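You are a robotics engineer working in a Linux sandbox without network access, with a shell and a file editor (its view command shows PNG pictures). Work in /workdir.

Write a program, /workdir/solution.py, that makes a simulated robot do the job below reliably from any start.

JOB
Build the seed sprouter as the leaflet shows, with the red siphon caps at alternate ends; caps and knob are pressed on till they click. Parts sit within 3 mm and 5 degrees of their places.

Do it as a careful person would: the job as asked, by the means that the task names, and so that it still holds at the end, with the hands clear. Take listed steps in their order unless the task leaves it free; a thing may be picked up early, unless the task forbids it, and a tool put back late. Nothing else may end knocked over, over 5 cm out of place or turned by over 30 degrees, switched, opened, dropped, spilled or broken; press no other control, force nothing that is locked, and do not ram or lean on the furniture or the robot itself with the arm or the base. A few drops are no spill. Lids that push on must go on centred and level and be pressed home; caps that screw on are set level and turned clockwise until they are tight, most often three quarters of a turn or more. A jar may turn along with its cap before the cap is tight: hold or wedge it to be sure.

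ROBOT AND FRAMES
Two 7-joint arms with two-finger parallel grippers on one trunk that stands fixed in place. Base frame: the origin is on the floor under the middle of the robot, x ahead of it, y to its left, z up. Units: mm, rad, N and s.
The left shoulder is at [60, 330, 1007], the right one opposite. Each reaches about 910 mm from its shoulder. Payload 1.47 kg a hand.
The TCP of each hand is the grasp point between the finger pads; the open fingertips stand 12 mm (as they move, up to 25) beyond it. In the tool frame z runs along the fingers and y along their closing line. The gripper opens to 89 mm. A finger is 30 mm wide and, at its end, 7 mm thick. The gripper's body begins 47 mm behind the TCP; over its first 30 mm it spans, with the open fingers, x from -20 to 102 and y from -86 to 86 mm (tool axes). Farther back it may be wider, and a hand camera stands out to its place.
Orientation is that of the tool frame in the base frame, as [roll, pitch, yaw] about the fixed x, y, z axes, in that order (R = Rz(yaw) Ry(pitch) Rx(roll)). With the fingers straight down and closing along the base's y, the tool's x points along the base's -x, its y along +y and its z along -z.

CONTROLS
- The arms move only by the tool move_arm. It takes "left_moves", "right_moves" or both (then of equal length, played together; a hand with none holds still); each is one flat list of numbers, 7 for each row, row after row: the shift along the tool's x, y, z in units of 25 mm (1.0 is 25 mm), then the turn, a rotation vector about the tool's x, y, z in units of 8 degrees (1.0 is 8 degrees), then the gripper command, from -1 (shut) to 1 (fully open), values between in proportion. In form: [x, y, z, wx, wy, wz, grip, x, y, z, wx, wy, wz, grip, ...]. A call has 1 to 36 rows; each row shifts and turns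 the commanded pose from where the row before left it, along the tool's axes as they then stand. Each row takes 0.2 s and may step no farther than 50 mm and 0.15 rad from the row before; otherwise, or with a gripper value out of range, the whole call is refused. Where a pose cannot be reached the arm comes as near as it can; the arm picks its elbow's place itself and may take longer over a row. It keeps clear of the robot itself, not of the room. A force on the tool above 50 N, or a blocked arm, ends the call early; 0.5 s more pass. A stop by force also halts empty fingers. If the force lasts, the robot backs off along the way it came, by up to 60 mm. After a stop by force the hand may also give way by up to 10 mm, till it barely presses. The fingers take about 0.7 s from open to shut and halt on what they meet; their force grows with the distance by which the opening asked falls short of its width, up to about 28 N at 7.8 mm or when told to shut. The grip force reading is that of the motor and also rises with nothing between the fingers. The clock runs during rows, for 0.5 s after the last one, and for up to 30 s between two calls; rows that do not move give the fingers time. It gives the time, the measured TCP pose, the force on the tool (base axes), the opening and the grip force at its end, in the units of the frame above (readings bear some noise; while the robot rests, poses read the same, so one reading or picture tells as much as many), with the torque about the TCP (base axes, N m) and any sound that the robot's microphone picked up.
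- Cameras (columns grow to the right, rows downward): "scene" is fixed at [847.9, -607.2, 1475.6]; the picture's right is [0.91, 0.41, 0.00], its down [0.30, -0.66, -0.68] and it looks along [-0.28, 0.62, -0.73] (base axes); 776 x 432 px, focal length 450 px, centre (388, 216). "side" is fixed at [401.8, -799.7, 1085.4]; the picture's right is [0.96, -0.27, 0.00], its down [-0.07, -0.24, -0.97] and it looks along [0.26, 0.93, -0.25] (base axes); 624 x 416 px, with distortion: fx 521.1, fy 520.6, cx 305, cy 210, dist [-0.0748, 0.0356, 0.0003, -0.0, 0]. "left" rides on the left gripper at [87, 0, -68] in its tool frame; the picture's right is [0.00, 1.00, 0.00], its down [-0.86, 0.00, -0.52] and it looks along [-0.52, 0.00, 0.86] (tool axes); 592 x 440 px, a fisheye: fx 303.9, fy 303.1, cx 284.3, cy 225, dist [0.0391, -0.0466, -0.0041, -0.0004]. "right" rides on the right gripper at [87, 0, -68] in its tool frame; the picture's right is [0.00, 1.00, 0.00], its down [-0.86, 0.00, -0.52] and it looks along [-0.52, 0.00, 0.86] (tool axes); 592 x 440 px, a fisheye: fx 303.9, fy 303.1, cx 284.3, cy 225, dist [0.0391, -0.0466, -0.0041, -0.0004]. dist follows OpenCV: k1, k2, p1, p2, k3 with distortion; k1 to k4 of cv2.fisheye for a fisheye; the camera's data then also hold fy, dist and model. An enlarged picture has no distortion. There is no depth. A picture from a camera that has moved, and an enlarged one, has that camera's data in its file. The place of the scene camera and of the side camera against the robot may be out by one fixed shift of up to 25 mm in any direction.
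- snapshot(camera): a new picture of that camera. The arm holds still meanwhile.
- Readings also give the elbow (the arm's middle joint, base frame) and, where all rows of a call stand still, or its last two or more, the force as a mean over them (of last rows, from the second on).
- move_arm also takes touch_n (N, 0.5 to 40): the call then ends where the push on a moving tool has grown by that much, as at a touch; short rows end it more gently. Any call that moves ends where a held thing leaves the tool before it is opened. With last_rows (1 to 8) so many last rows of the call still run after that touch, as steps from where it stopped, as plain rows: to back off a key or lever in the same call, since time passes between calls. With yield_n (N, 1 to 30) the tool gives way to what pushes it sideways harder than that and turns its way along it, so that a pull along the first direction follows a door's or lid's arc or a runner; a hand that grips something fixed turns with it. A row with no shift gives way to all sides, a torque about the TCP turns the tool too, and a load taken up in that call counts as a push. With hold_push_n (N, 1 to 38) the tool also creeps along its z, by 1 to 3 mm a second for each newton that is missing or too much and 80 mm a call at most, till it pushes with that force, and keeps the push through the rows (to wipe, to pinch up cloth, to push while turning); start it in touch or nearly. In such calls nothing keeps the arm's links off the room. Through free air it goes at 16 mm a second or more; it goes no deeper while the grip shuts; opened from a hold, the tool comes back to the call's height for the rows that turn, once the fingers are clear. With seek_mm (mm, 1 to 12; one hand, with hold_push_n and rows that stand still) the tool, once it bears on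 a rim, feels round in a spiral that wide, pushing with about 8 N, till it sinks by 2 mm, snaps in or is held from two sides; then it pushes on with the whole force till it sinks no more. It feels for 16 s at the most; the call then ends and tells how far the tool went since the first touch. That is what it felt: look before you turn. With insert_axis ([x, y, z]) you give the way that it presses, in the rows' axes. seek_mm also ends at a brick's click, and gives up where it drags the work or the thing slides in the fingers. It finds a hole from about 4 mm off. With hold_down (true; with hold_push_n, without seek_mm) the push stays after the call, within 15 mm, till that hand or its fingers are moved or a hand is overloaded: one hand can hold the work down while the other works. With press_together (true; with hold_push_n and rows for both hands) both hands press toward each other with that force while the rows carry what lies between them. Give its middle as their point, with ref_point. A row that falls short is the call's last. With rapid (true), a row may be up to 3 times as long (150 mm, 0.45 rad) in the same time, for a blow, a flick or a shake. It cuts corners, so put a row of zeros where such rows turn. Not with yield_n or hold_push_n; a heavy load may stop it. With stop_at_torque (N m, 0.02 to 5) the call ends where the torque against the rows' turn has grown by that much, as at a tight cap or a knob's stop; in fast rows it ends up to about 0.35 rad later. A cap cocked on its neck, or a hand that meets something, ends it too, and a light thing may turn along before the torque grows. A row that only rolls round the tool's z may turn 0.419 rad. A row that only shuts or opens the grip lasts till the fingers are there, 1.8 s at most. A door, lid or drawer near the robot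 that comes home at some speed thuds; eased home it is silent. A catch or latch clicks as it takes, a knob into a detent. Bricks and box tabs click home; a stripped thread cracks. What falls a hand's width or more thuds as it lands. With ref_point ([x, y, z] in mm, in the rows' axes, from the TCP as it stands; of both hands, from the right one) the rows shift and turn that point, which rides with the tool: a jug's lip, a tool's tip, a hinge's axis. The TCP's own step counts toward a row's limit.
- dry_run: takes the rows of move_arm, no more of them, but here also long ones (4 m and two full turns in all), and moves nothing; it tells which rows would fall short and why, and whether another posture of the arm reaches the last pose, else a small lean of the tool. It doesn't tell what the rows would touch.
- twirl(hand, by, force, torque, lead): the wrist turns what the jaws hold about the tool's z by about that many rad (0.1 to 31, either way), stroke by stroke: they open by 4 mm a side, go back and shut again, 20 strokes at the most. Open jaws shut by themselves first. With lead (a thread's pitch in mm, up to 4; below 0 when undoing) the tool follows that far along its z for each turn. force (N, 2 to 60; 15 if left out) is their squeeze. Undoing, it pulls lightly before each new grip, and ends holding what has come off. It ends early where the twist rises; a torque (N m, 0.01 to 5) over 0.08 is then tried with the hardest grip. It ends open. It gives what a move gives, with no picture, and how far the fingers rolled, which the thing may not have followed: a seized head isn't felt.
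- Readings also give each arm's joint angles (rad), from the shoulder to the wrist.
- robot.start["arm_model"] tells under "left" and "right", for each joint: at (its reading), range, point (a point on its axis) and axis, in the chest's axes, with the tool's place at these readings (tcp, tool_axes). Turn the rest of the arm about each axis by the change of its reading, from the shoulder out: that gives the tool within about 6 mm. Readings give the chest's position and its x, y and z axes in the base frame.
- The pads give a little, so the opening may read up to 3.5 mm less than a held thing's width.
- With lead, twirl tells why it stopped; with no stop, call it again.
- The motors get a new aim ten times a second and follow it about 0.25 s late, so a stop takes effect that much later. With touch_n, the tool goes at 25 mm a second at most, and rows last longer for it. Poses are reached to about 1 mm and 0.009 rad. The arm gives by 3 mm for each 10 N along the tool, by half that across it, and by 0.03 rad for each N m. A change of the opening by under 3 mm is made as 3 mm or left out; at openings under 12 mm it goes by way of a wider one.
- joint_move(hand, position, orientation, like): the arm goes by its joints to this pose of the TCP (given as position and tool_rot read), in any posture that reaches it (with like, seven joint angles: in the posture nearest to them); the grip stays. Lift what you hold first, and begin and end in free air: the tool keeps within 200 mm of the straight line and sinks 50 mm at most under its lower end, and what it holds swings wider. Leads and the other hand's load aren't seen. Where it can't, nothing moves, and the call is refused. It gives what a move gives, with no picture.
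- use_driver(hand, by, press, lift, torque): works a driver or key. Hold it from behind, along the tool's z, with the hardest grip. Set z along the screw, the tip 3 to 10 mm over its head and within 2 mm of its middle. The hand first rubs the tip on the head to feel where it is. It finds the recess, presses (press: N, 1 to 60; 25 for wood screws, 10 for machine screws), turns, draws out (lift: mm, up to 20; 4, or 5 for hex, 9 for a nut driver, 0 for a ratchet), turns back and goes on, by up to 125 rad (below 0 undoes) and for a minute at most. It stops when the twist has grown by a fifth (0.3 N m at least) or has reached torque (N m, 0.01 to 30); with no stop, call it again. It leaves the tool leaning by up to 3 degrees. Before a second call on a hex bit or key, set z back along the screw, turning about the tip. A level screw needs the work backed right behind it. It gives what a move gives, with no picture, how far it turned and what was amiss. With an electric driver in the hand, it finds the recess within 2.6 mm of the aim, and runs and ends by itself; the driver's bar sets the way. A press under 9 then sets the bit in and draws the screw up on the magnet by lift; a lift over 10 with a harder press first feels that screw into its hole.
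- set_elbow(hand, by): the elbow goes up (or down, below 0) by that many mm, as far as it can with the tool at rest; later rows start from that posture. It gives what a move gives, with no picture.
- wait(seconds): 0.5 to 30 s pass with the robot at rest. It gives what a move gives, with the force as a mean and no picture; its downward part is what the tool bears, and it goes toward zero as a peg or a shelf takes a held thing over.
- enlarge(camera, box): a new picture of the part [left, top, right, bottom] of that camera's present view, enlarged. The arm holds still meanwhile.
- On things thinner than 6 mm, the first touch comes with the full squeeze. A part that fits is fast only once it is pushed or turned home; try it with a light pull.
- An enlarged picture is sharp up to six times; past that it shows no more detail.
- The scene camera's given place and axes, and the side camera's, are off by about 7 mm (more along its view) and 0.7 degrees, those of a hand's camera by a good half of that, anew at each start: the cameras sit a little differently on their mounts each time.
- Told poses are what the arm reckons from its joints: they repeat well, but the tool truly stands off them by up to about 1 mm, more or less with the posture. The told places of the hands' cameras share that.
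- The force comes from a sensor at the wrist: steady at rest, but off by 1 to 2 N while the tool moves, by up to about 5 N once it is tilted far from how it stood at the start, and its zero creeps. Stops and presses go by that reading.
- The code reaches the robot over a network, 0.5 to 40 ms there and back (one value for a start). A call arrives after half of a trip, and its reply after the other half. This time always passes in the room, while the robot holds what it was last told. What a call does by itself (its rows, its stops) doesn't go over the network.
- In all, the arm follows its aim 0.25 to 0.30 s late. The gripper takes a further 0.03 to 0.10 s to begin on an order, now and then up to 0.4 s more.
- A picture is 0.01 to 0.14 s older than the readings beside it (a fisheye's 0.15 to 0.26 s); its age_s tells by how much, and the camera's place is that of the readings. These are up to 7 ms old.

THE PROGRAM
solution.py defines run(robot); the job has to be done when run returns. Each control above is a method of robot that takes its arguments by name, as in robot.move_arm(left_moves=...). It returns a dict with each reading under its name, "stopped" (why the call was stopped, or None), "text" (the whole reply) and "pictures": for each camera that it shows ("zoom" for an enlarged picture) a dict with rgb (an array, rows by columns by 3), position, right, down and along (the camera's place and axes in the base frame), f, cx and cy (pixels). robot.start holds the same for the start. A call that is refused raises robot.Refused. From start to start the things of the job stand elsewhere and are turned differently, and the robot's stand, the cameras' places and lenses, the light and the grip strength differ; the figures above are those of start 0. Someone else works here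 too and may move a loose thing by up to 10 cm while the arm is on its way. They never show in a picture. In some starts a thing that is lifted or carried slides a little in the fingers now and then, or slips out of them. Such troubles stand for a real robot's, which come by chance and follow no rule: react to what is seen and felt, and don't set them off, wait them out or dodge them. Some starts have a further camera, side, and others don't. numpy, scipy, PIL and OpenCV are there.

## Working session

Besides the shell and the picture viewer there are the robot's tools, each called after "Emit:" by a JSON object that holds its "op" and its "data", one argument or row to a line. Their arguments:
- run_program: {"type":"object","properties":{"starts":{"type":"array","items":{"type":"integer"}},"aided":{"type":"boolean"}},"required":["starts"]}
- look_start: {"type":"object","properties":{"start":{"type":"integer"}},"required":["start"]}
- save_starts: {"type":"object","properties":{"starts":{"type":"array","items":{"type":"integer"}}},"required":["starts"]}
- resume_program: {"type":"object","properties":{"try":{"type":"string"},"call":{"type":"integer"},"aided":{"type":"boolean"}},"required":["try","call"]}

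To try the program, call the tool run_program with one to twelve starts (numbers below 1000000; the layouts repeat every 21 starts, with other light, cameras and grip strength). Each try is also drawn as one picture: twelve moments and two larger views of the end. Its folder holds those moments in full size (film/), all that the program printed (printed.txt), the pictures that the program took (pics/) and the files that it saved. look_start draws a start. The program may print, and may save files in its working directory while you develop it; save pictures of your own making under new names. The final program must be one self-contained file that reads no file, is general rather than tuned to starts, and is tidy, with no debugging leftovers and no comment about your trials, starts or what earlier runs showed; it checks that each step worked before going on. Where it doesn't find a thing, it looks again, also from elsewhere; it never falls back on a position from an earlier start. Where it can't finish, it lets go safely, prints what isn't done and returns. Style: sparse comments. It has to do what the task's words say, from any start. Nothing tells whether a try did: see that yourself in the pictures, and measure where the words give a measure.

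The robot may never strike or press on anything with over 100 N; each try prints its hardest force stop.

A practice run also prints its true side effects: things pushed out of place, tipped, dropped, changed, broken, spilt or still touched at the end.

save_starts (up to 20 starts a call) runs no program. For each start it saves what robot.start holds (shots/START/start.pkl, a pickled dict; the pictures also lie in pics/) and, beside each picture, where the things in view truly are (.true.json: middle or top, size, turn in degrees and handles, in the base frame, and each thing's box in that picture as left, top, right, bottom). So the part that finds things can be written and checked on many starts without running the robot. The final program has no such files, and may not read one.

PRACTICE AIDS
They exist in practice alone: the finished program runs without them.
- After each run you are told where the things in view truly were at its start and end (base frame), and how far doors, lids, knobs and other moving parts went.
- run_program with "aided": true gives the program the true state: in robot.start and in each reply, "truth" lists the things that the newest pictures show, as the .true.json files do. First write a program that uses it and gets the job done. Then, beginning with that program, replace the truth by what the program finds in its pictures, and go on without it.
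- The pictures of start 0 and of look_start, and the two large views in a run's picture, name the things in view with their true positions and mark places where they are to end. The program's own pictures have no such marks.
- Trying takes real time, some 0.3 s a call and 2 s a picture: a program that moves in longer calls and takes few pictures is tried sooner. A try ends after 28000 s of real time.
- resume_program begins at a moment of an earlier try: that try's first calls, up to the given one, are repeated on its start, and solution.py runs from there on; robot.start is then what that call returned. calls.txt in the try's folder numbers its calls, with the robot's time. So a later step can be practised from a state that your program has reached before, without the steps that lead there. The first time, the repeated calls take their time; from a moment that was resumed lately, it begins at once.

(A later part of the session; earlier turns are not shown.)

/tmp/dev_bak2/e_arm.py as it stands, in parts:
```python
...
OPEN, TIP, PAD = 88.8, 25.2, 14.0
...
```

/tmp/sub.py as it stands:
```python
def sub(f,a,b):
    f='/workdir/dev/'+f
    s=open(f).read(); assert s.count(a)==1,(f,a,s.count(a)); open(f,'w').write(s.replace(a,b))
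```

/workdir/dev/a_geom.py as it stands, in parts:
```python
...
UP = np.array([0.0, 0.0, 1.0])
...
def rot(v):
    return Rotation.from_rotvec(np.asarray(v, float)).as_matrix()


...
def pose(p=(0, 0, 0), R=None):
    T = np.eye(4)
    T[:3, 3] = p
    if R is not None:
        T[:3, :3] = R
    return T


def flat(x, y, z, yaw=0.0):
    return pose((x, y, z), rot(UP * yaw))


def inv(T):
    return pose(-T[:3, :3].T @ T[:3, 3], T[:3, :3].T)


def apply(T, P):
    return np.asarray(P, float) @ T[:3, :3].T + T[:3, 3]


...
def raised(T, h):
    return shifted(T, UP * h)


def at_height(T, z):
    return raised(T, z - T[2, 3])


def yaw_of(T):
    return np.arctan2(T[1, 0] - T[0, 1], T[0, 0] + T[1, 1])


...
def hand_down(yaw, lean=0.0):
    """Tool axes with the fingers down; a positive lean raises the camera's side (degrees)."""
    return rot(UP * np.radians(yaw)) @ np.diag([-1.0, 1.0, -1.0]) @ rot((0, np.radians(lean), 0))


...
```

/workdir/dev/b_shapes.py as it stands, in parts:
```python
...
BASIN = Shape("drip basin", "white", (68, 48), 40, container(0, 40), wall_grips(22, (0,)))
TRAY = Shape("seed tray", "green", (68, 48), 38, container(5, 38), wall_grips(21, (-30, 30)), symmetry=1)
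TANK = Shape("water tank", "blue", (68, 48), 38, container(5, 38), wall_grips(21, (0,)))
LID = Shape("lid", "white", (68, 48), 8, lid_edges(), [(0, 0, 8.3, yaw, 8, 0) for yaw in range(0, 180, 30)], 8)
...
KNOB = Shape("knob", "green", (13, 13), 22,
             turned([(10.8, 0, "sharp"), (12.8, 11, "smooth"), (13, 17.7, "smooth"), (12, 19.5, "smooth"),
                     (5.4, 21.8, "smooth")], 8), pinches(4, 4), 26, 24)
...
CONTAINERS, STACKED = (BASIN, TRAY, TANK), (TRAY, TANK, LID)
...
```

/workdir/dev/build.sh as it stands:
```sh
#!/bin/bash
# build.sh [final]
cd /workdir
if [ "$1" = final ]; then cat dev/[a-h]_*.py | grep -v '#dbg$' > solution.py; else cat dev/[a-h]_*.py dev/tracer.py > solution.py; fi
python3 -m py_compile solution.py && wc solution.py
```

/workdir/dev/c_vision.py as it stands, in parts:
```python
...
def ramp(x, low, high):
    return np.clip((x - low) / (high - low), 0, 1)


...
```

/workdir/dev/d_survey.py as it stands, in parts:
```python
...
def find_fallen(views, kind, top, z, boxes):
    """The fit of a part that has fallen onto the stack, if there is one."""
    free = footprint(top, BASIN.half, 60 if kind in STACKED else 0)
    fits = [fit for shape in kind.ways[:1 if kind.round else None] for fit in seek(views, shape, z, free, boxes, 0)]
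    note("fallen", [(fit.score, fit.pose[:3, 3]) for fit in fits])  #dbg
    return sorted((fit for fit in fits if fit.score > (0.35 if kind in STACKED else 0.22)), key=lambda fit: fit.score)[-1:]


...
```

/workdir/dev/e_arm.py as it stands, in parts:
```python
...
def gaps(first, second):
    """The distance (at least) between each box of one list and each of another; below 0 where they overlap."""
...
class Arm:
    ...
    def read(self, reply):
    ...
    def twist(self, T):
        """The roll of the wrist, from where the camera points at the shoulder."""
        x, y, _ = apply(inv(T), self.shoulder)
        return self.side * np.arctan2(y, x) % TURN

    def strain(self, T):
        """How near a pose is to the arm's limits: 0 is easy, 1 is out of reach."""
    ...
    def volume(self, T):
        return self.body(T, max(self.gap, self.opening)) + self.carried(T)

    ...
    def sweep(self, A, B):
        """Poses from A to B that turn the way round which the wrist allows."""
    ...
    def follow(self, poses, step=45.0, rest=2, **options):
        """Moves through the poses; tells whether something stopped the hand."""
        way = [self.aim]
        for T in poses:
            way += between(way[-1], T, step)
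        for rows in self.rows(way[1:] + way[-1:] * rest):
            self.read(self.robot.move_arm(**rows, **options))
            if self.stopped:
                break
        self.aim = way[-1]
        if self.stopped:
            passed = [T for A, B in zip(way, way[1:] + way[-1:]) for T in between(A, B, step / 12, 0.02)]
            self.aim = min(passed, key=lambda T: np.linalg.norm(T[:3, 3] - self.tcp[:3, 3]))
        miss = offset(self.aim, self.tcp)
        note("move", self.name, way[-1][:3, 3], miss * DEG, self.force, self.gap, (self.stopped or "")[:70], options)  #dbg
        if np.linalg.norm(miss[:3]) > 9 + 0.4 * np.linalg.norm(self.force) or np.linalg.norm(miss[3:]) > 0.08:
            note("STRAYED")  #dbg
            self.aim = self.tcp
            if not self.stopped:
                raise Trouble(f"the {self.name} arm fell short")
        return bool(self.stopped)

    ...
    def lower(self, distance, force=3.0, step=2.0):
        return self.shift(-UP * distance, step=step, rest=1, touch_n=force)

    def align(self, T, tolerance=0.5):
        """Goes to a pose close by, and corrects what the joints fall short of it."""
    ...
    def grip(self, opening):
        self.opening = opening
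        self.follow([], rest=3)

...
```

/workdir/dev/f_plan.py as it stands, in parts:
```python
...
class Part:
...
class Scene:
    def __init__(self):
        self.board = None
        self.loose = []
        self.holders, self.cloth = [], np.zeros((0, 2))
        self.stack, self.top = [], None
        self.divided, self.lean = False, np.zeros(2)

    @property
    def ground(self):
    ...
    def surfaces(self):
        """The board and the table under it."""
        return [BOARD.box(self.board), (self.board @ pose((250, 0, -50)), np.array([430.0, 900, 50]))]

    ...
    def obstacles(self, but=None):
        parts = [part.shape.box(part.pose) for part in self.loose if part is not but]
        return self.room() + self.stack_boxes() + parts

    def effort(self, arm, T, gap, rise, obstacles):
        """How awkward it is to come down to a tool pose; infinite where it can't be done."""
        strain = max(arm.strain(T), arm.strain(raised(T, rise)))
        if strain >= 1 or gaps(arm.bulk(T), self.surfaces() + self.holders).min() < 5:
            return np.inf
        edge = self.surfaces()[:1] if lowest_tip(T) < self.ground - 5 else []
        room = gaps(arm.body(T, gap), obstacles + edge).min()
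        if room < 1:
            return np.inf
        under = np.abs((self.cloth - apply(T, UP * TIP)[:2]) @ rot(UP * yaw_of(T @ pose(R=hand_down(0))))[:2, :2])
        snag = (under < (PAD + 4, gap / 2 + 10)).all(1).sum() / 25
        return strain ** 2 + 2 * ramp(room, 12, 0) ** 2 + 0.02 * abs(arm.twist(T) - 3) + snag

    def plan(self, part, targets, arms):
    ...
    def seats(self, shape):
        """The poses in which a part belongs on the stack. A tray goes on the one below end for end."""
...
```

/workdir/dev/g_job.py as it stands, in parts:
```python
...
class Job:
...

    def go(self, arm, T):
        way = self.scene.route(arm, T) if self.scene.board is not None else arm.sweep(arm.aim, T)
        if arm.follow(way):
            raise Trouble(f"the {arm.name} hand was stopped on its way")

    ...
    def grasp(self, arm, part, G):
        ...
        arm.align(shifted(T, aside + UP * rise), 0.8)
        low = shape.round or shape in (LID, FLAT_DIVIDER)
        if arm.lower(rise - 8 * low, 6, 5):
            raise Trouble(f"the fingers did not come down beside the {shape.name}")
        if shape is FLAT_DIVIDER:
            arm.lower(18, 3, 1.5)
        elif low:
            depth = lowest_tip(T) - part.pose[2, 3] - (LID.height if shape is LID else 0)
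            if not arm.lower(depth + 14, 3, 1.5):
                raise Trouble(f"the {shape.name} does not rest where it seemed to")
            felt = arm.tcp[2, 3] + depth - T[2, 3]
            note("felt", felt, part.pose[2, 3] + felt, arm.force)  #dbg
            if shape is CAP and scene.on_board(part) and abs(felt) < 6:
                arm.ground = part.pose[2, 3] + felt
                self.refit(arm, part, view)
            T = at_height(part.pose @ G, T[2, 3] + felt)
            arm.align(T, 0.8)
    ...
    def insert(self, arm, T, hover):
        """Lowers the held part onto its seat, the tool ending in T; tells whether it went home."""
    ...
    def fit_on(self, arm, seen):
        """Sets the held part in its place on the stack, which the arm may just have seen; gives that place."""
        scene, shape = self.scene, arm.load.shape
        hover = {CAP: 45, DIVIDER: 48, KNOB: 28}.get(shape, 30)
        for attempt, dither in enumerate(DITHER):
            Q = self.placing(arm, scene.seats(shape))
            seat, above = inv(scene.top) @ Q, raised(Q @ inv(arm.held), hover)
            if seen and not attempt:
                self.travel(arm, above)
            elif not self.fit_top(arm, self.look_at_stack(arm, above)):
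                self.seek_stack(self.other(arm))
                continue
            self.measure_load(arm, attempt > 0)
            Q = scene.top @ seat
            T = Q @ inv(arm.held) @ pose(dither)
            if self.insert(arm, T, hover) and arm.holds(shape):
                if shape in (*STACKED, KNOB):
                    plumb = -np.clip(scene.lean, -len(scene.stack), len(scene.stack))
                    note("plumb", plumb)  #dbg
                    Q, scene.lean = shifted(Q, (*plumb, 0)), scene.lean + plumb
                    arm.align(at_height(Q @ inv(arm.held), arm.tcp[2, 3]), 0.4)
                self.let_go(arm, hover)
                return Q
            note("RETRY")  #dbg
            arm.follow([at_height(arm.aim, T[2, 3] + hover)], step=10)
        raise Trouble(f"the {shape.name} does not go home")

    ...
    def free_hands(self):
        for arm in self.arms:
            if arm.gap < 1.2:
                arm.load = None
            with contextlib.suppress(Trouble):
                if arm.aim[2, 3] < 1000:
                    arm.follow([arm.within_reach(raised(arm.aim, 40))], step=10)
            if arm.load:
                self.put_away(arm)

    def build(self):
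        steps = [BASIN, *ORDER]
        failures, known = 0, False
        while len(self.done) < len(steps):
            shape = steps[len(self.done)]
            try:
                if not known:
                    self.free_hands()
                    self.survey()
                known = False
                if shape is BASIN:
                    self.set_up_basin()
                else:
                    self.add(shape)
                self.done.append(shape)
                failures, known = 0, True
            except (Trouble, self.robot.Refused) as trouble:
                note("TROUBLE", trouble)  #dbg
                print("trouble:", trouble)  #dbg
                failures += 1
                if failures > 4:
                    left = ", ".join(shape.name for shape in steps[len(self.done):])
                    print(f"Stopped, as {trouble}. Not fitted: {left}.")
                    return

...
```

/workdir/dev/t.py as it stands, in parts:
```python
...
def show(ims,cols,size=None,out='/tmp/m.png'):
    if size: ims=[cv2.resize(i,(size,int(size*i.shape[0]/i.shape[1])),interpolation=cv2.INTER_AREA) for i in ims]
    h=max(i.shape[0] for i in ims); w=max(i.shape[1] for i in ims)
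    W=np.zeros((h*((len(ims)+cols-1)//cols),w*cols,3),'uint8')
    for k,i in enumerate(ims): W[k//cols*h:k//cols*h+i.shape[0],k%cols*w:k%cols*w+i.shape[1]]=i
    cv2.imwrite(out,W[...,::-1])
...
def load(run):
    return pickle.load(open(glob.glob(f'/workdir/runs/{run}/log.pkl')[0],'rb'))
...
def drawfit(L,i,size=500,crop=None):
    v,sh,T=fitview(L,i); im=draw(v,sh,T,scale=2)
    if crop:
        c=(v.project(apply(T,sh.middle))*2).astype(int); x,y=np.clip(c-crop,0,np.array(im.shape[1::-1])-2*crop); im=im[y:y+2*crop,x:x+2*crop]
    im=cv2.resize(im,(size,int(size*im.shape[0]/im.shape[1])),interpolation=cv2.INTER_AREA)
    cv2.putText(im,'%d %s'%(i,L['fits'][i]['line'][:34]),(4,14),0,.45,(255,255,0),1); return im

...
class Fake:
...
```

```bash
cd /workdir; cat > /tmp/r17.py <<'E'
import sys; sys.path.insert(0,'dev')
from t import *
L=load('019_start17')
r=Fake(L); arms=[Arm(r,'right'),Arm(r,'left')]
for a in arms: a.read(L['calls'][296][2]); a.aim=a.tcp
s=Scene(); s.board=flat(671.2,116.1,738,0); s.stack=[BASIN,TRAY,TRAY,TRAY,TANK]; s.top=flat(621.7,5,890,np.pi/2)
lid=Part(LID,flat(759.8,-39.2,756.4,np.radians(-92))); s.loose=[lid,Part(KNOB,flat(818,-285,757))]
e,plan=s.plan(lid,s.seats(LID),arms); print(e)
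arm,G,P,Q=plan; T=P@G; print(T, arm.strain(T), arm.strain(raised(T,30)),arm.strain(arm.aim))
arm.opening=LID.opening
obst=s.obstacles(None)+s.surfaces()
B=raised(T,30)
for X in [arm.aim,*arm.sweep(arm.aim,B)]:
    g=gaps(arm.volume(X),obst); print(X[:3,3],arm.strain(X),g.min(),np.unravel_index(g.argmin(),g.shape))
arm.gap=23
for X in [arm.aim,*arm.sweep(arm.aim,B)]:
    g=gaps(arm.volume(X),obst); print(X[:3,3],arm.strain(X),g.min(),np.unravel_index(g.argmin(),g.shape))
E
python3 /tmp/r17.py; grep -n -v " move " runs/019_start14/notes.txt | grep -B10 -A200 -m1 TROUBLE | cut -c1-250 | head -90
```

```text
4.866167614653177
[[  0.51   0.85   0.15 760.19]
 [  0.82  -0.53   0.23 -38.57]
 [  0.28   0.    -0.96 792.78]
 [  0.     0.     0.     1.  ]] 0.8024238451603128 0.8232338473678874 0.48939841821000074
[736.3 -76.7 932.4] 0.48939841821000074 11.722690934799704 (np.int64(1), np.int64(6))
[742.27 -67.17 905.  ] 0.5309057814472772 0.6175137073155987 (np.int64(2), np.int64(6))
[748.25 -57.63 877.59] 0.600724529464303 -20.764202312881732 (np.int64(2), np.int64(6))
[754.22 -48.1  850.19] 0.6983819945938581 -17.545671130210717 (np.int64(2), np.int64(6))
[760.19 -38.57 822.78] 0.8232338473678851 -11.775571656921713 (np.int64(2), np.int64(3))
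[736.3 -76.7 932.4] 0.48939841821000074 15.499100926364143 (np.int64(2), np.int64(6))
[742.27 -67.17 905.  ] 0.5309057814472772 4.975864970458171 (np.int64(2), np.int64(6))
[748.25 -57.63 877.59] 0.600724529464303 6.705209266377163 (np.int64(2), np.int64(6))
[754.22 -48.1  850.19] 0.6983819945938581 3.6848280995152933 (np.int64(8), np.int64(4))
[760.19 -38.57 822.78] 0.8232338473678851 3.797054974943599 (np.int64(8), np.int64(4))
426:343 load lid 0.69 102.73 78 8.20 [0.1 -0.0 -0.6 0.6 0.3 0.6] <86>
432:348 touch lid [-0.3 -0.2 -0.1] [0.0 -0.9 0.0]
433:348 pressed lid True [-0.3 -0.2 -0.1] [0.0 -0.9 0.0]
434:348 plumb [0.1 -0.1]
439:353 check lid 0.67 84 [-0.2 0.5 -0.5 0.0 -0.2 0.1] <87>
442:356 sides 0.15 [28.7 74.9] 47.45
443:356 refit knob 1 0.70 57 [742.1 -286.2 743.4] [1.4 -1.1 2.5 -0.5 0.2 -0.0] <88>
445:358 refit knob 1 0.71 55 [741.6 -285.6 743.0] [-0.6 0.6 -0.4 0.1 -0.1 0.0] <89>
446:358 take knob right 0.37 [744.2 -276.3 771.2]
448:360 refit knob 1 0.74 57 [742.0 -285.3 742.3] [0.4 0.3 -0.7 0.0 -0.1 -0.0] <90>
452:363 TROUBLE the knob does not rest where it seemed to
462:379 find_stack 0.66 [579.1 81.1 922.8]
463:379 fallen ()
464:379 survey [673.9 170.6 737.3] ((knob [741.0 -285.0 741.0] 0.65))
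467:382 sides 0.20 [23.5 73.6] 45.14
468:382 refit knob 1 0.68 56 [742.0 -286.0 743.5] [1.3 -0.9 3.0 -0.4 0.3 -0.0] <91>
470:384 refit knob 1 0.71 55 [741.8 -285.7 743.1] [-0.2 0.3 -0.4 0.1 -0.0 0.0] <92>
471:384 take knob right 0.39 [744.3 -276.4 771.2]
473:386 refit knob 1 0.75 57 [742.1 -285.4 743.1] [0.3 0.4 -0.0 0.0 -0.1 -0.0] <93>
477:389 TROUBLE the knob does not rest where it seemed to
482:396 unwind right [-0.3 0.1 0.5 -0.2 0.1 0.1] [0.0 0.0 0.0 0.0 0.0 0.0 0.0] None
488:406 find_stack 0.65 [578.9 81.1 923.2]
489:406 fallen ()
490:406 survey [673.9 170.6 737.3] ((knob [741.0 -285.0 740.0] 0.63))
493:409 sides 0.90 [7.8 10.0] 12.48
494:409 refit knob 2 0.11 57 [741.8 -284.8 739.5] [0.6 0.5 -0.1 0.1 0.2 48.7] <94>
495:409 TROUBLE the knob is not where it was seen
505:425 find_stack 0.65 [579.0 81.2 922.6]
506:425 fallen ()
507:425 survey [673.9 170.6 737.3] ((knob [741.0 -285.0 740.0] 0.61))
509:427 unwind left [-0.1 -0.1 0.7 0.1 0.0 -0.0] [0.0 0.0 0.0 0.0 0.0 0.0 0.0] None
511:429 sides 0.92 [6.0 8.9] 13.74
512:429 refit knob 2 0.10 58 [740.5 -284.2 739.8] [-0.5 0.7 -0.0 -0.2 0.3 68.3] <95>
513:429 TROUBLE the knob is not where it was seen
523:445 find_stack 0.66 [579.0 80.8 922.9]
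524:445 fallen ()
525:445 survey [673.9 170.6 737.3] ((knob [741.0 -286.0 739.0] 0.62))
528:448 sides 0.19 [32.7 67.3] 46.94
529:448 refit knob 1 0.65 57 [741.9 -286.1 743.4] [1.3 0.3 4.7 -0.4 0.5 -0.0] <96>
531:450 refit knob 1 0.70 55 [741.8 -285.7 742.9] [-0.1 0.4 -0.5 0.1 -0.2 0.0] <97>
532:450 take knob right 0.33 [744.3 -276.4 771.0]
534:452 refit knob 1 0.75 57 [742.0 -285.6 742.5] [0.2 0.1 -0.4 0.0 0.0 -0.0] <98>
538:455 felt -3.57 738.93 [-0.1 -0.3 1.0]
541:457 gripped 25.70 [0.4 -0.1 1.2] [-0.0 0.6 -1.0 0.0 -0.1 -0.2]
544:460 load knob 0.57 67.41 57 25.70 [-0.3 -0.1 0.4 0.2 -0.1 -0.0] <99>
545:460 load knob 0.58 72.03 57 25.70 [-0.5 -0.1 0.6 0.3 -0.2 -0.0] <100>
549:463 put [560.1 -129.3 758.2] [0.1 -0.2 0.0]
553:467 sides 0.06 [28.3 45.6] 21.67
554:467 refit knob 1 0.44 64 [558.5 -130.3 756.6] [-1.5 -1.0 3.3 0.2 0.5 0.0] <101>
555:467 take knob right 28.00 [568.7 -130.3 786.5]
557:469 refit knob 1 0.74 56 [559.9 -130.2 757.1] [1.4 0.1 0.5 -0.2 -0.1 -0.0] <102>
561:472 felt -1.55 755.58 [0.5 0.7 0.4]
564:474 gripped 26.10 [0.5 0.8 0.2] [-0.1 -0.5 -0.2 -0.2 0.4 0.1]
570:479 put [575.2 -141.8 769.4] [0.7 0.8 0.0]
574:483 sides 1.11 [10.3 14.3] 49.54
575:483 refit knob 2 0.68 42 [584.1 -160.6 756.2] [3.6 -9.7 2.9 -0.6 0.0 119.5] <103>
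576:483 take knob right 28.00 [579.7 -152.8 786.0]
578:485 refit knob 2 0.71 38 [583.7 -160.3 756.2] [0.4 0.2 0.0 0.2 -0.2 -2.2] <104>
582:488 felt -0.64 755.58 [-0.5 -0.2 1.3]
584:489 gripped 26.10 [-1.0 -0.6 3.2] [-0.1 -0.6 0.2 -0.2 -0.0 0.1]
591:495 put [609.4 -147.1 768.4] [0.2 -0.3 0.0]
595:499 sides 1.04 [46.8 32.4] 28.10
596:499 refit knob 0 0.69 34 [608.6 -160.7 756.4] [-0.8 -0.8 3.1 0.1 -0.1 -0.0] <105>
597:499 take knob right 8.10 [608.8 -160.4 787.3]
599:501 refit knob 0 0.65 40 [609.0 -161.2 756.6] [0.3 -0.5 0.2 0.1 -0.1 0.0] <106>
603:504 felt -1.33 755.26 [0.2 -0.4 0.3]
607:507 gripped 25.70 [0.2 -0.4 -0.3] [-0.3 0.7 -0.3 0.0 -0.0 -0.2]
610:510 stack lid 0.69 103 [578.6 80.0 923.1] [0.8 -0.4 -0.2 -0.2 0.2 -0.3] <107>
611:511 load knob 0.65 34.29 39 25.70 [1.3 0.0 -1.0 0.4 1.0 -0.0] <108>
612:511 load knob 0.73 59.57 38 25.70 [1.7 -0.0 -1.4 -0.0 0.8 -0.0] <109>
613:511 SLID
619:516 touch knob [0.2 0.5 3.5] [0.1 -0.7 0.7]
627:524 HEARD snap
630:525 pressed knob True [0.2 0.0 2.1] [-0.1 -0.7 0.5]
631:525 plumb [0.1 -0.5]
638:532 check knob 0.80 38 [-1.6 -1.8 -0.5 0.0 0.1 -0.0] <110>
640:534 unwind right [-0.5 0.3 0.5 0.0 0.1 0.2] [0.0 0.0 0.0 0.0 0.0 0.0 0.0] None
```

```bash
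cd /workdir; python3 - <<'E'
import sys; sys.path.insert(0,'dev')
from t import *
L=load('019_start14')
show([drawfit(L,i,380) for i in (88,90,94,95,96,98)],3)
E
sed -n 490,495p runs/019_start14/notes.txt | cut -c1-200; sed -n 526,530p runs/019_start14/notes.txt | cut -c1-200
```

```text
406 survey [673.9 170.6 737.3] ((knob [741.0 -285.0 740.0] 0.63))
407 move left [380.2 330.1 1057.0] [0.1 2.7 -0.3 0.1 -0.1 0.4] [0.5 -0.1 -0.3] 88.90  {}
408 move right [741.1 -276.8 821.0] [0.4 0.3 -0.1 -0.2 0.0 -0.0] [0.1 0.2 0.3] 41.00  {}
409 sides 0.90 [7.8 10.0] 12.48
409 refit knob 2 0.11 57 [741.8 -284.8 739.5] [0.6 0.5 -0.1 0.1 0.2 48.7] <94>
409 TROUBLE the knob is not where it was seen
446 move left [380.2 330.1 1057.0] [-0.4 0.3 0.0 0.1 -0.1 -0.1] [0.1 0.3 -0.2] 88.90  {}
447 move right [736.3 -293.6 820.1] [-0.0 -0.8 0.5 0.1 0.2 0.3] [0.0 -0.4 0.0] 41.00  {}
448 sides 0.19 [32.7 67.3] 46.94
448 refit knob 1 0.65 57 [741.9 -286.1 743.4] [1.3 0.3 4.7 -0.4 0.5 -0.0] <96>
449 move right [742.3 -285.6 825.2] [-0.1 -0.7 0.4 0.0 0.1 0.2] [0.1 -0.1 0.1] 41.00  {}
```

View /tmp/m.png

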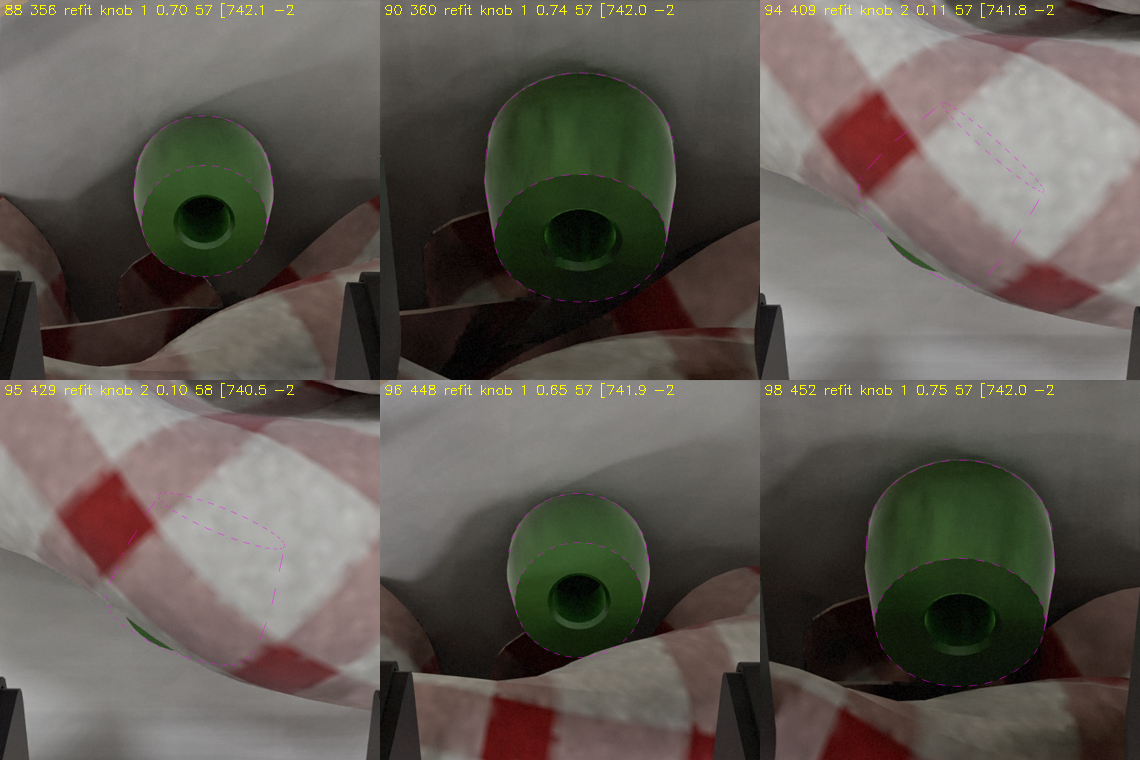

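```bash
cd /workdir; grep -B7 -A3 TROUBLE runs/019_start16/notes.txt | cut -c1-250; echo; grep -B4 -A1 TROUBLE runs/019_start9/notes.txt | cut -c1-250;  grep "survey\|fallen" runs/019_start16/notes.txt runs/019_start9/notes.txt | cut -c1-420
```

```text
158 refit seed tray 0 0.73 130 [740.3 382.3 756.4] [-0.0 -0.2 -0.1 -0.1 0.2 -0.0] <35>
159 move left [693.6 351.1 831.7] [0.5 0.7 -1.0 0.0 0.4 0.2] [0.4 -0.4 1.2] 17.50  {}
160 move left [693.6 351.1 801.7] [1.1 0.2 -1.1 0.0 0.4 0.2] [0.2 -0.3 0.8] 17.50  {touch_n: 6}
161 move left [693.6 351.1 801.7] [1.1 0.2 -1.1 0.0 0.4 0.2] [0.2 0.1 0.8] 2.70  {}
161 gripped 2.70 [0.2 0.1 0.8] [0.2 -0.1 -0.3 0.3 0.3 0.1]
162 move left [693.6 351.1 841.7] [0.4 0.2 -1.1 0.1 0.3 0.2] [0.0 0.1 -0.1] 2.70  {}
163 move left [626.5 3.5 900.6] [0.1 -0.7 -0.6 0.3 0.1 -0.2] [-0.2 0.1 0.9] 0.00 stopped in row 12 (left hand): the held thing left the tool; the comma {}
163 TROUBLE the left hand was stopped on its way
164 move left [666.3 209.5 881.7] [0.3 -0.6 -0.8 0.2 0.1 -0.3] [0.4 0.0 0.4] 0.00  {}
165 move left [380.1 329.9 1057.2] [-0.8 1.6 -0.3 0.4 0.0 -0.1] [0.0 0.2 0.6] 0.00  {}
166 move right [526.3 -127.2 1021.5] [0.6 -0.2 -0.0 0.2 -0.2 0.2] [0.3 0.6 -1.0] 88.90  {}
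--
228 move right [379.9 -330.1 1057.2] [-1.1 -0.2 1.3 0.1 0.2 -0.3] [0.5 0.3 -0.7] 14.80  {}
229 move left [550.5 183.1 831.8] [0.8 1.2 -1.0 0.1 0.2 -0.1] [0.2 0.3 0.5] 28.10  {}
230 sides 1.07 [41.0 28.3] 22.16
230 refit siphon cap 0 0.64 34 [551.0 182.7 756.4] [0.2 -0.5 0.5 -0.1 0.2 -0.0] <48>
230 take siphon cap left 0.03 [551.0 182.7 784.6]
231 move left [551.0 182.7 814.6] [1.3 1.6 -1.3 -0.1 0.1 0.3] [0.3 0.4 0.7] 28.10  {}
232 refit siphon cap 0 0.00 34 [551.0 182.7 756.1] [0.0 0.0 -0.3 0.0 -0.0 -0.0] <49>
232 TROUBLE the siphon cap is not where it was seen
233 move left [551.0 182.7 854.6] [1.2 0.9 -1.6 -0.1 0.1 0.3] [0.4 -0.1 0.6] 28.10  {}
234 move left [380.1 329.9 1057.2] [-0.5 0.5 -0.3 -0.3 0.2 0.3] [0.5 0.4 0.1] 28.10  {}
235 move right [526.3 -127.2 1021.5] [-0.7 -0.7 0.4 0.1 0.3 -0.1] [0.6 -0.3 -0.3] 88.90  {}
--
309 move right [730.5 -145.4 822.2] [1.0 -0.9 -0.6 0.1 0.3 -0.1] [0.1 -0.2 -0.8] 14.80  {}
310 refit divider 0 0.68 61 [734.6 -146.9 755.1] [-0.9 -0.5 0.3 0.4 0.0 -0.1] <64>
311 move right [730.4 -147.3 821.7] [0.9 -1.5 -0.6 0.1 0.4 0.1] [0.1 0.2 -0.7] 14.80  {}
312 move right [730.4 -147.3 791.7] [0.7 -1.4 0.3 0.1 0.4 0.0] [0.7 0.1 -0.8] 14.80  {touch_n: 6}
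313 move right [730.4 -147.3 791.7] [0.7 -1.5 -0.9 0.1 0.4 0.0] [0.3 0.1 -0.7] 2.70  {}
313 gripped 2.70 [0.3 0.1 -0.7] [-0.2 -0.5 -0.3 -0.0 0.1 0.2]
314 move right [730.4 -147.3 831.7] [0.3 -1.3 -0.2 0.1 0.4 0.0] [0.3 0.4 -0.9] 0.00 stopped in row 5 (right hand): the held thing left the tool; the comma {}
314 TROUBLE the divider did not come up
315 move right [730.4 -147.3 869.4] [0.1 -1.2 -0.2 0.1 0.4 0.0] [0.4 0.0 -0.8] 0.00  {}
316 move right [526.3 -127.2 1021.5] [-1.2 -0.8 0.9 0.2 0.4 0.2] [0.8 0.3 -0.7] 88.90  {}
318 move right [626.2 -7.2 1021.5] [-1.3 -1.3 -0.2 0.1 0.4 0.2] [0.6 0.9 -0.7] 88.90  {}
--
415 move left [741.0 43.8 801.0] [-0.9 0.5 0.9 0.0 -0.1 -0.2] [0.9 0.1 0.4] 22.80  {touch_n: 6}
416 move left [741.0 43.8 786.7] [-0.4 0.5 -0.0 -0.1 -0.1 -0.2] [0.5 0.7 1.1] 22.80 stopped in row 10 (left hand): the force on the tool changed by as muc {touch_n: 3}
416 felt -0.02 756.89 [0.5 0.7 1.1]
417 move left [740.2 44.1 792.1] [-1.0 0.3 -0.2 -0.3 0.1 -0.2] [0.5 0.2 0.5] 22.80  {}
418 move left [740.2 44.1 792.1] [-1.0 0.2 -0.2 -0.2 0.1 -0.3] [1.0 0.4 0.3] 8.00  {}
418 gripped 8.00 [1.0 0.4 0.3] [-0.7 -0.3 -0.2 -0.2 0.2 -0.1]
419 move left [740.2 44.1 832.1] [-1.0 0.5 -0.6 -0.2 0.1 -0.3] [0.8 0.7 0.1] 0.00 stopped in row 7 (left hand): the held thing left the tool; the comman {}
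419 TROUBLE the lid did not come up
420 move left [740.2 44.1 872.1] [-1.0 0.5 -0.5 -0.2 0.1 -0.3] [0.6 1.0 0.4] 0.00  {}
421 move left [380.1 329.9 1057.2] [-2.6 0.6 -0.0 -0.4 -0.0 -0.3] [0.7 0.6 0.1] 0.00  {}
422 move right [526.3 -127.2 1021.5] [-0.9 -1.7 0.3 -0.1 0.5 0.3] [0.5 0.5 -1.0] 88.50  {}

224 move right [732.5 -241.4 798.0] [-2.9 -1.9 4.0 0.6 -0.4 0.4] [0.2 -0.1 0.5] 14.90  {touch_n: 6}
225 move right [732.5 -241.4 798.0] [-2.9 -1.7 3.9 0.6 -0.4 0.4] [0.3 -0.7 0.7] 3.20  {}
225 gripped 3.20 [0.3 -0.7 0.7] [0.3 -0.7 -0.2 0.1 0.1 0.2]
226 move right [732.5 -241.4 838.0] [-2.4 -1.2 -0.5 0.6 -0.4 0.4] [0.0 -0.4 0.3] 0.00 stopped in row 7 (right hand): the held thing left the tool; the comma {}
226 TROUBLE the divider did not come up
227 move right [732.5 -241.4 873.4] [-1.8 -0.3 -0.4 0.6 -0.4 0.4] [0.3 0.0 0.7] 0.00  {}
--
249 move right [732.9 -241.5 793.0] [-2.8 -2.2 -0.5 0.7 -0.4 0.4] [0.3 -0.1 0.5] 14.90  {touch_n: 6}
250 move right [732.9 -241.5 793.0] [-2.6 -1.8 -0.7 0.6 -0.3 0.4] [0.5 -1.0 0.4] 2.70  {}
250 gripped 2.70 [0.5 -1.0 0.4] [-0.4 -0.5 -0.0 -0.2 0.2 0.1]
251 move right [732.9 -241.5 833.0] [-2.5 -1.1 -1.3 0.6 -0.3 0.4] [0.0 -0.2 0.5] 0.00 stopped in row 6 (right hand): the held thing left the tool; the comma {}
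251 TROUBLE the divider did not come up
252 move right [732.9 -241.5 873.0] [-2.4 -1.1 -1.4 0.6 -0.4 0.4] [-0.1 -0.2 0.3] 0.00  {}
runs/019_start16/notes.txt:24 survey [675.2 213.6 739.3] ((seed tray [740.0 383.0 756.0] 0.59) (seed tray [795.0 591.0 756.0] 0.55) (seed tray [610.0 382.0 756.0] 0.54) (water tank [599.0 633.0 753.0] 0.49) (drip basin [673.0 182.0 756.0] 0.58) (lid [734.0 46.0 757.0] 0.56) (divider [733.0 -55.0 756.0] 0.46) (divider [733.0 -101.0 756.0] 0.43) (divider [733.0 -146.0 756.0] 0.37) (siphon cap [558.0 41.0 756.0] 0.51) (
runs/019_start16/notes.txt:180 fallen ((0.30 [579.5 -20.0 802.2]))
runs/019_start16/notes.txt:180 survey [675.2 213.6 739.3] ((seed tray [721.0 220.0 755.0] 0.56) (seed tray [795.0 592.0 756.0] 0.54) (water tank [599.0 633.0 753.0] 0.51) (lid [735.0 46.0 757.0] 0.54) (divider [733.0 -101.0 756.0] 0.35) (divider [733.0 -147.0 755.0] 0.31) (divider [736.0 111.0 755.0] 0.18) (siphon cap [571.0 504.0 757.0] 0.56) (siphon cap [551.0 183.0 756.0] 0.53) (knob [667.0 -194.0 755.0] 0.63) (kn
runs/019_start16/notes.txt:249 fallen ()
runs/019_start16/notes.txt:249 survey [675.2 213.6 739.3] ((seed tray [795.0 592.0 756.0] 0.56) (water tank [599.0 633.0 753.0] 0.50) (lid [735.0 46.0 757.0] 0.57) (divider [734.0 -147.0 755.0] 0.35) (siphon cap [571.0 504.0 757.0] 0.56) (siphon cap [559.0 122.0 756.0] 0.49) (knob [665.0 -190.0 758.0] 0.67))
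runs/019_start16/notes.txt:330 fallen ()
runs/019_start16/notes.txt:330 survey [675.2 213.6 739.3] ((water tank [599.0 634.0 753.0] 0.50) (lid [735.0 46.0 757.0] 0.55) (divider [734.0 -146.0 758.0] 0.32) (siphon cap [571.0 504.0 756.0] 0.56) (knob [664.0 -190.0 759.0] 0.71))
runs/019_start16/notes.txt:436 fallen ((0.12 [513.7 18.2 918.9]))
runs/019_start16/notes.txt:436 survey [675.2 213.6 739.3] ((lid [736.0 46.0 757.0] 0.54) (knob [663.0 -192.0 755.0] 0.73))
runs/019_start9/notes.txt:24 survey [672.8 121.0 741.7] ((seed tray [737.0 288.0 754.0] 0.63) (seed tray [583.0 273.0 756.0] 0.56) (seed tray [827.0 480.0 750.0] 0.55) (water tank [663.0 515.0 754.0] 0.55) (drip basin [727.0 120.0 754.0] 0.54) (lid [731.0 -47.0 756.0] 0.54) (divider [732.0 -150.0 755.0] 0.40) (divider [731.0 -242.0 753.0] 0.32) (divider [731.0 -195.0 755.0] 0.32) (siphon cap [585.0 -14.0 756.0] 0.52)
runs/019_start9/notes.txt:242 fallen ()
runs/019_start9/notes.txt:242 survey [672.8 121.0 741.7] ((water tank [663.0 515.0 754.0] 0.54) (lid [731.0 -48.0 756.0] 0.54) (divider [731.0 -241.0 755.0] 0.36) (divider [729.0 17.0 758.0] 0.19) (siphon cap [629.0 -109.0 756.0] 0.44) (knob [640.0 -161.0 755.0] 0.65))
runs/019_start9/notes.txt:267 fallen ()
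runs/019_start9/notes.txt:267 survey [672.8 121.0 741.7] ((water tank [663.0 515.0 754.0] 0.55) (lid [731.0 -47.0 757.0] 0.54) (divider [732.0 -241.0 755.0] 0.33) (divider [728.0 17.0 758.0] 0.18) (siphon cap [630.0 -109.0 756.0] 0.44) (knob [640.0 -162.0 754.0] 0.67))
```

```bash
cd /workdir; cat /tmp/sub.py; python3 - <<'E'
exec(open('/tmp/sub.py').read())
sub('dev/e_arm.py',"> 9 + 0.4 * np.linalg.norm(self.force) or","> 9 + 1.3 * np.linalg.norm(self.force) or")
sub('dev/g_job.py',"""    def go(self, arm, T):
""","""    def go(self, arm, T):
        if not arm.load and arm.gap > arm.opening + 20:
            arm.grip(arm.opening)
""")
sub('dev/g_job.py',"arm.lower(depth + 14, 3, 1.5)","arm.lower(depth + 19, 3, 1.5)")
sub('dev/d_survey.py',"""    return sorted((fit for fit in fits if fit.score > (0.35 if kind in STACKED else 0.22)), key=lambda fit: fit.score)[-1:]""",
"""    fits = [fit for fit in fits if fit.score > (0.3 if kind in STACKED else 0.22) and fit.pose[2, 3] > z - 16]
    return sorted(fits, key=lambda fit: fit.score)[-1:]""")
sub('dev/f_plan.py',"""        under = np.abs((self.cloth - apply(T, UP * TIP)[:2]) @ rot(UP * yaw_of(T @ pose(R=hand_down(0))))[:2, :2])
        snag = (under < (PAD + 4, gap / 2 + 10)).all(1).sum() / 25
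        return strain ** 2 + 2 * ramp(room, 12, 0) ** 2 + 0.02 * abs(arm.twist(T) - 3) + snag
""","""        cloth = (self.cloth - apply(T, UP * TIP)[:2]) @ rot(UP * yaw_of(T @ pose(R=hand_down(0))))[:2, :2]
        snag = (np.abs(cloth + (4, 0)) < (PAD + 8, gap / 2 + 10)).all(1).sum() / 25
        again = sum(np.linalg.norm((F - T)[:2, 3]) < 70 and np.abs(F - T)[:3, :3].max() < 0.2 for F in self.failed)
        return strain ** 2 + 2 * ramp(room, 12, 0) ** 2 + 0.02 * abs(arm.twist(T) - 3) + snag + 0.6 * again
""")
sub('dev/f_plan.py',"""        self.divided, self.lean = False, np.zeros(2)
""","""        self.divided, self.lean = False, np.zeros(2)
        self.failed = []
""")
sub('dev/g_job.py',"""                failures, known = 0, True
            except (Trouble, self.robot.Refused) as trouble:""","""                self.scene.failed, failures, known = [], 0, True
            except (Trouble, self.robot.Refused) as trouble:""")
sub('dev/g_job.py',"""                failures += 1
""","""                self.scene.failed += [arm.aim for arm in self.arms]
                failures += 1
""")
sub('dev/g_job.py',"""                    arm.align(at_height(Q @ inv(arm.held), arm.tcp[2, 3]), 0.4)
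""","""                    with contextlib.suppress(Trouble):
                        arm.align(at_height(Q @ inv(arm.held), arm.tcp[2, 3]), 0.4)
""")
E
dev/build.sh
```

```text
def sub(f,a,b):
    f='/workdir/dev/'+f
    s=open(f).read(); assert s.count(a)==1,(f,a,s.count(a)); open(f,'w').write(s.replace(a,b))
 1763 10845 85213 solution.pyTraceback (most recent call last):
  File "<stdin>", line 2, in <module>
  File "<string>", line 3, in sub
FileNotFoundError: [Errno 2] No such file or directory: '/workdir/dev/dev/e_arm.py'
```

```bash
cd /workdir; python3 - <<'E'
exec(open('/tmp/sub.py').read())
sub('e_arm.py',"> 9 + 0.4 * np.linalg.norm(self.force) or","> 9 + 1.3 * np.linalg.norm(self.force) or")
sub('g_job.py',"""    def go(self, arm, T):
""","""    def go(self, arm, T):
        if not arm.load and arm.gap > arm.opening + 20:
            arm.grip(arm.opening)
""")
sub('g_job.py',"arm.lower(depth + 14, 3, 1.5)","arm.lower(depth + 19, 3, 1.5)")
sub('d_survey.py',"""    return sorted((fit for fit in fits if fit.score > (0.35 if kind in STACKED else 0.22)), key=lambda fit: fit.score)[-1:]""",
"""    fits = [fit for fit in fits if fit.score > (0.3 if kind in STACKED else 0.22) and fit.pose[2, 3] > z - 16]
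    return sorted(fits, key=lambda fit: fit.score)[-1:]""")
sub('f_plan.py',"""        under = np.abs((self.cloth - apply(T, UP * TIP)[:2]) @ rot(UP * yaw_of(T @ pose(R=hand_down(0))))[:2, :2])
        snag = (under < (PAD + 4, gap / 2 + 10)).all(1).sum() / 25
        return strain ** 2 + 2 * ramp(room, 12, 0) ** 2 + 0.02 * abs(arm.twist(T) - 3) + snag
""","""        cloth = (self.cloth - apply(T, UP * TIP)[:2]) @ rot(UP * yaw_of(T @ pose(R=hand_down(0))))[:2, :2]
        snag = (np.abs(cloth + (5, 0)) < (PAD + 9, gap / 2 + 10)).all(1).sum() / 25
        again = sum(np.linalg.norm((F - T)[:2, 3]) < 70 and np.abs(F - T)[:3, :3].max() < 0.2 for F in self.failed)
        return strain ** 2 + 2 * ramp(room, 12, 0) ** 2 + 0.02 * abs(arm.twist(T) - 3) + snag + 0.6 * again
""")
sub('f_plan.py',"""        self.divided, self.lean = False, np.zeros(2)
""","""        self.divided, self.lean = False, np.zeros(2)
        self.failed = []
""")
sub('g_job.py',"""                failures, known = 0, True
            except (Trouble, self.robot.Refused) as trouble:""","""                self.scene.failed, failures, known = [], 0, True
            except (Trouble, self.robot.Refused) as trouble:""")
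sub('g_job.py',"""                failures += 1
""","""                self.scene.failed += [arm.aim for arm in self.arms]
                failures += 1
""")
sub('g_job.py',"""                    arm.align(at_height(Q @ inv(arm.held), arm.tcp[2, 3]), 0.4)
""","""                    with contextlib.suppress(Trouble):
                        arm.align(at_height(Q @ inv(arm.held), arm.tcp[2, 3]), 0.4)
""")
E
dev/build.sh
cat > dev/judge.py <<'E'
"judge.py globs: checks the true end state of aided runs, and lists troubles"
import sys,glob,pickle,re,numpy as np
for g in sys.argv[1:]:
  for d in sorted(glob.glob('/workdir/runs/'+g)):
    N=open(d+'/notes.txt').read().split('\n')
    tr=[l[:70] for l in N if re.search('TROUBLE|CRASH|RETRY|REFUSED|drag|offered|thud',l)]
    chk=[l for l in N if ' check ' in l]
    print(d.split('/')[-1],'slid',sum('SLID' in l for l in N),'checks',len(chk),'|',' ; '.join(tr))
E
```

```text
 1770 10905 85660 solution.py
```

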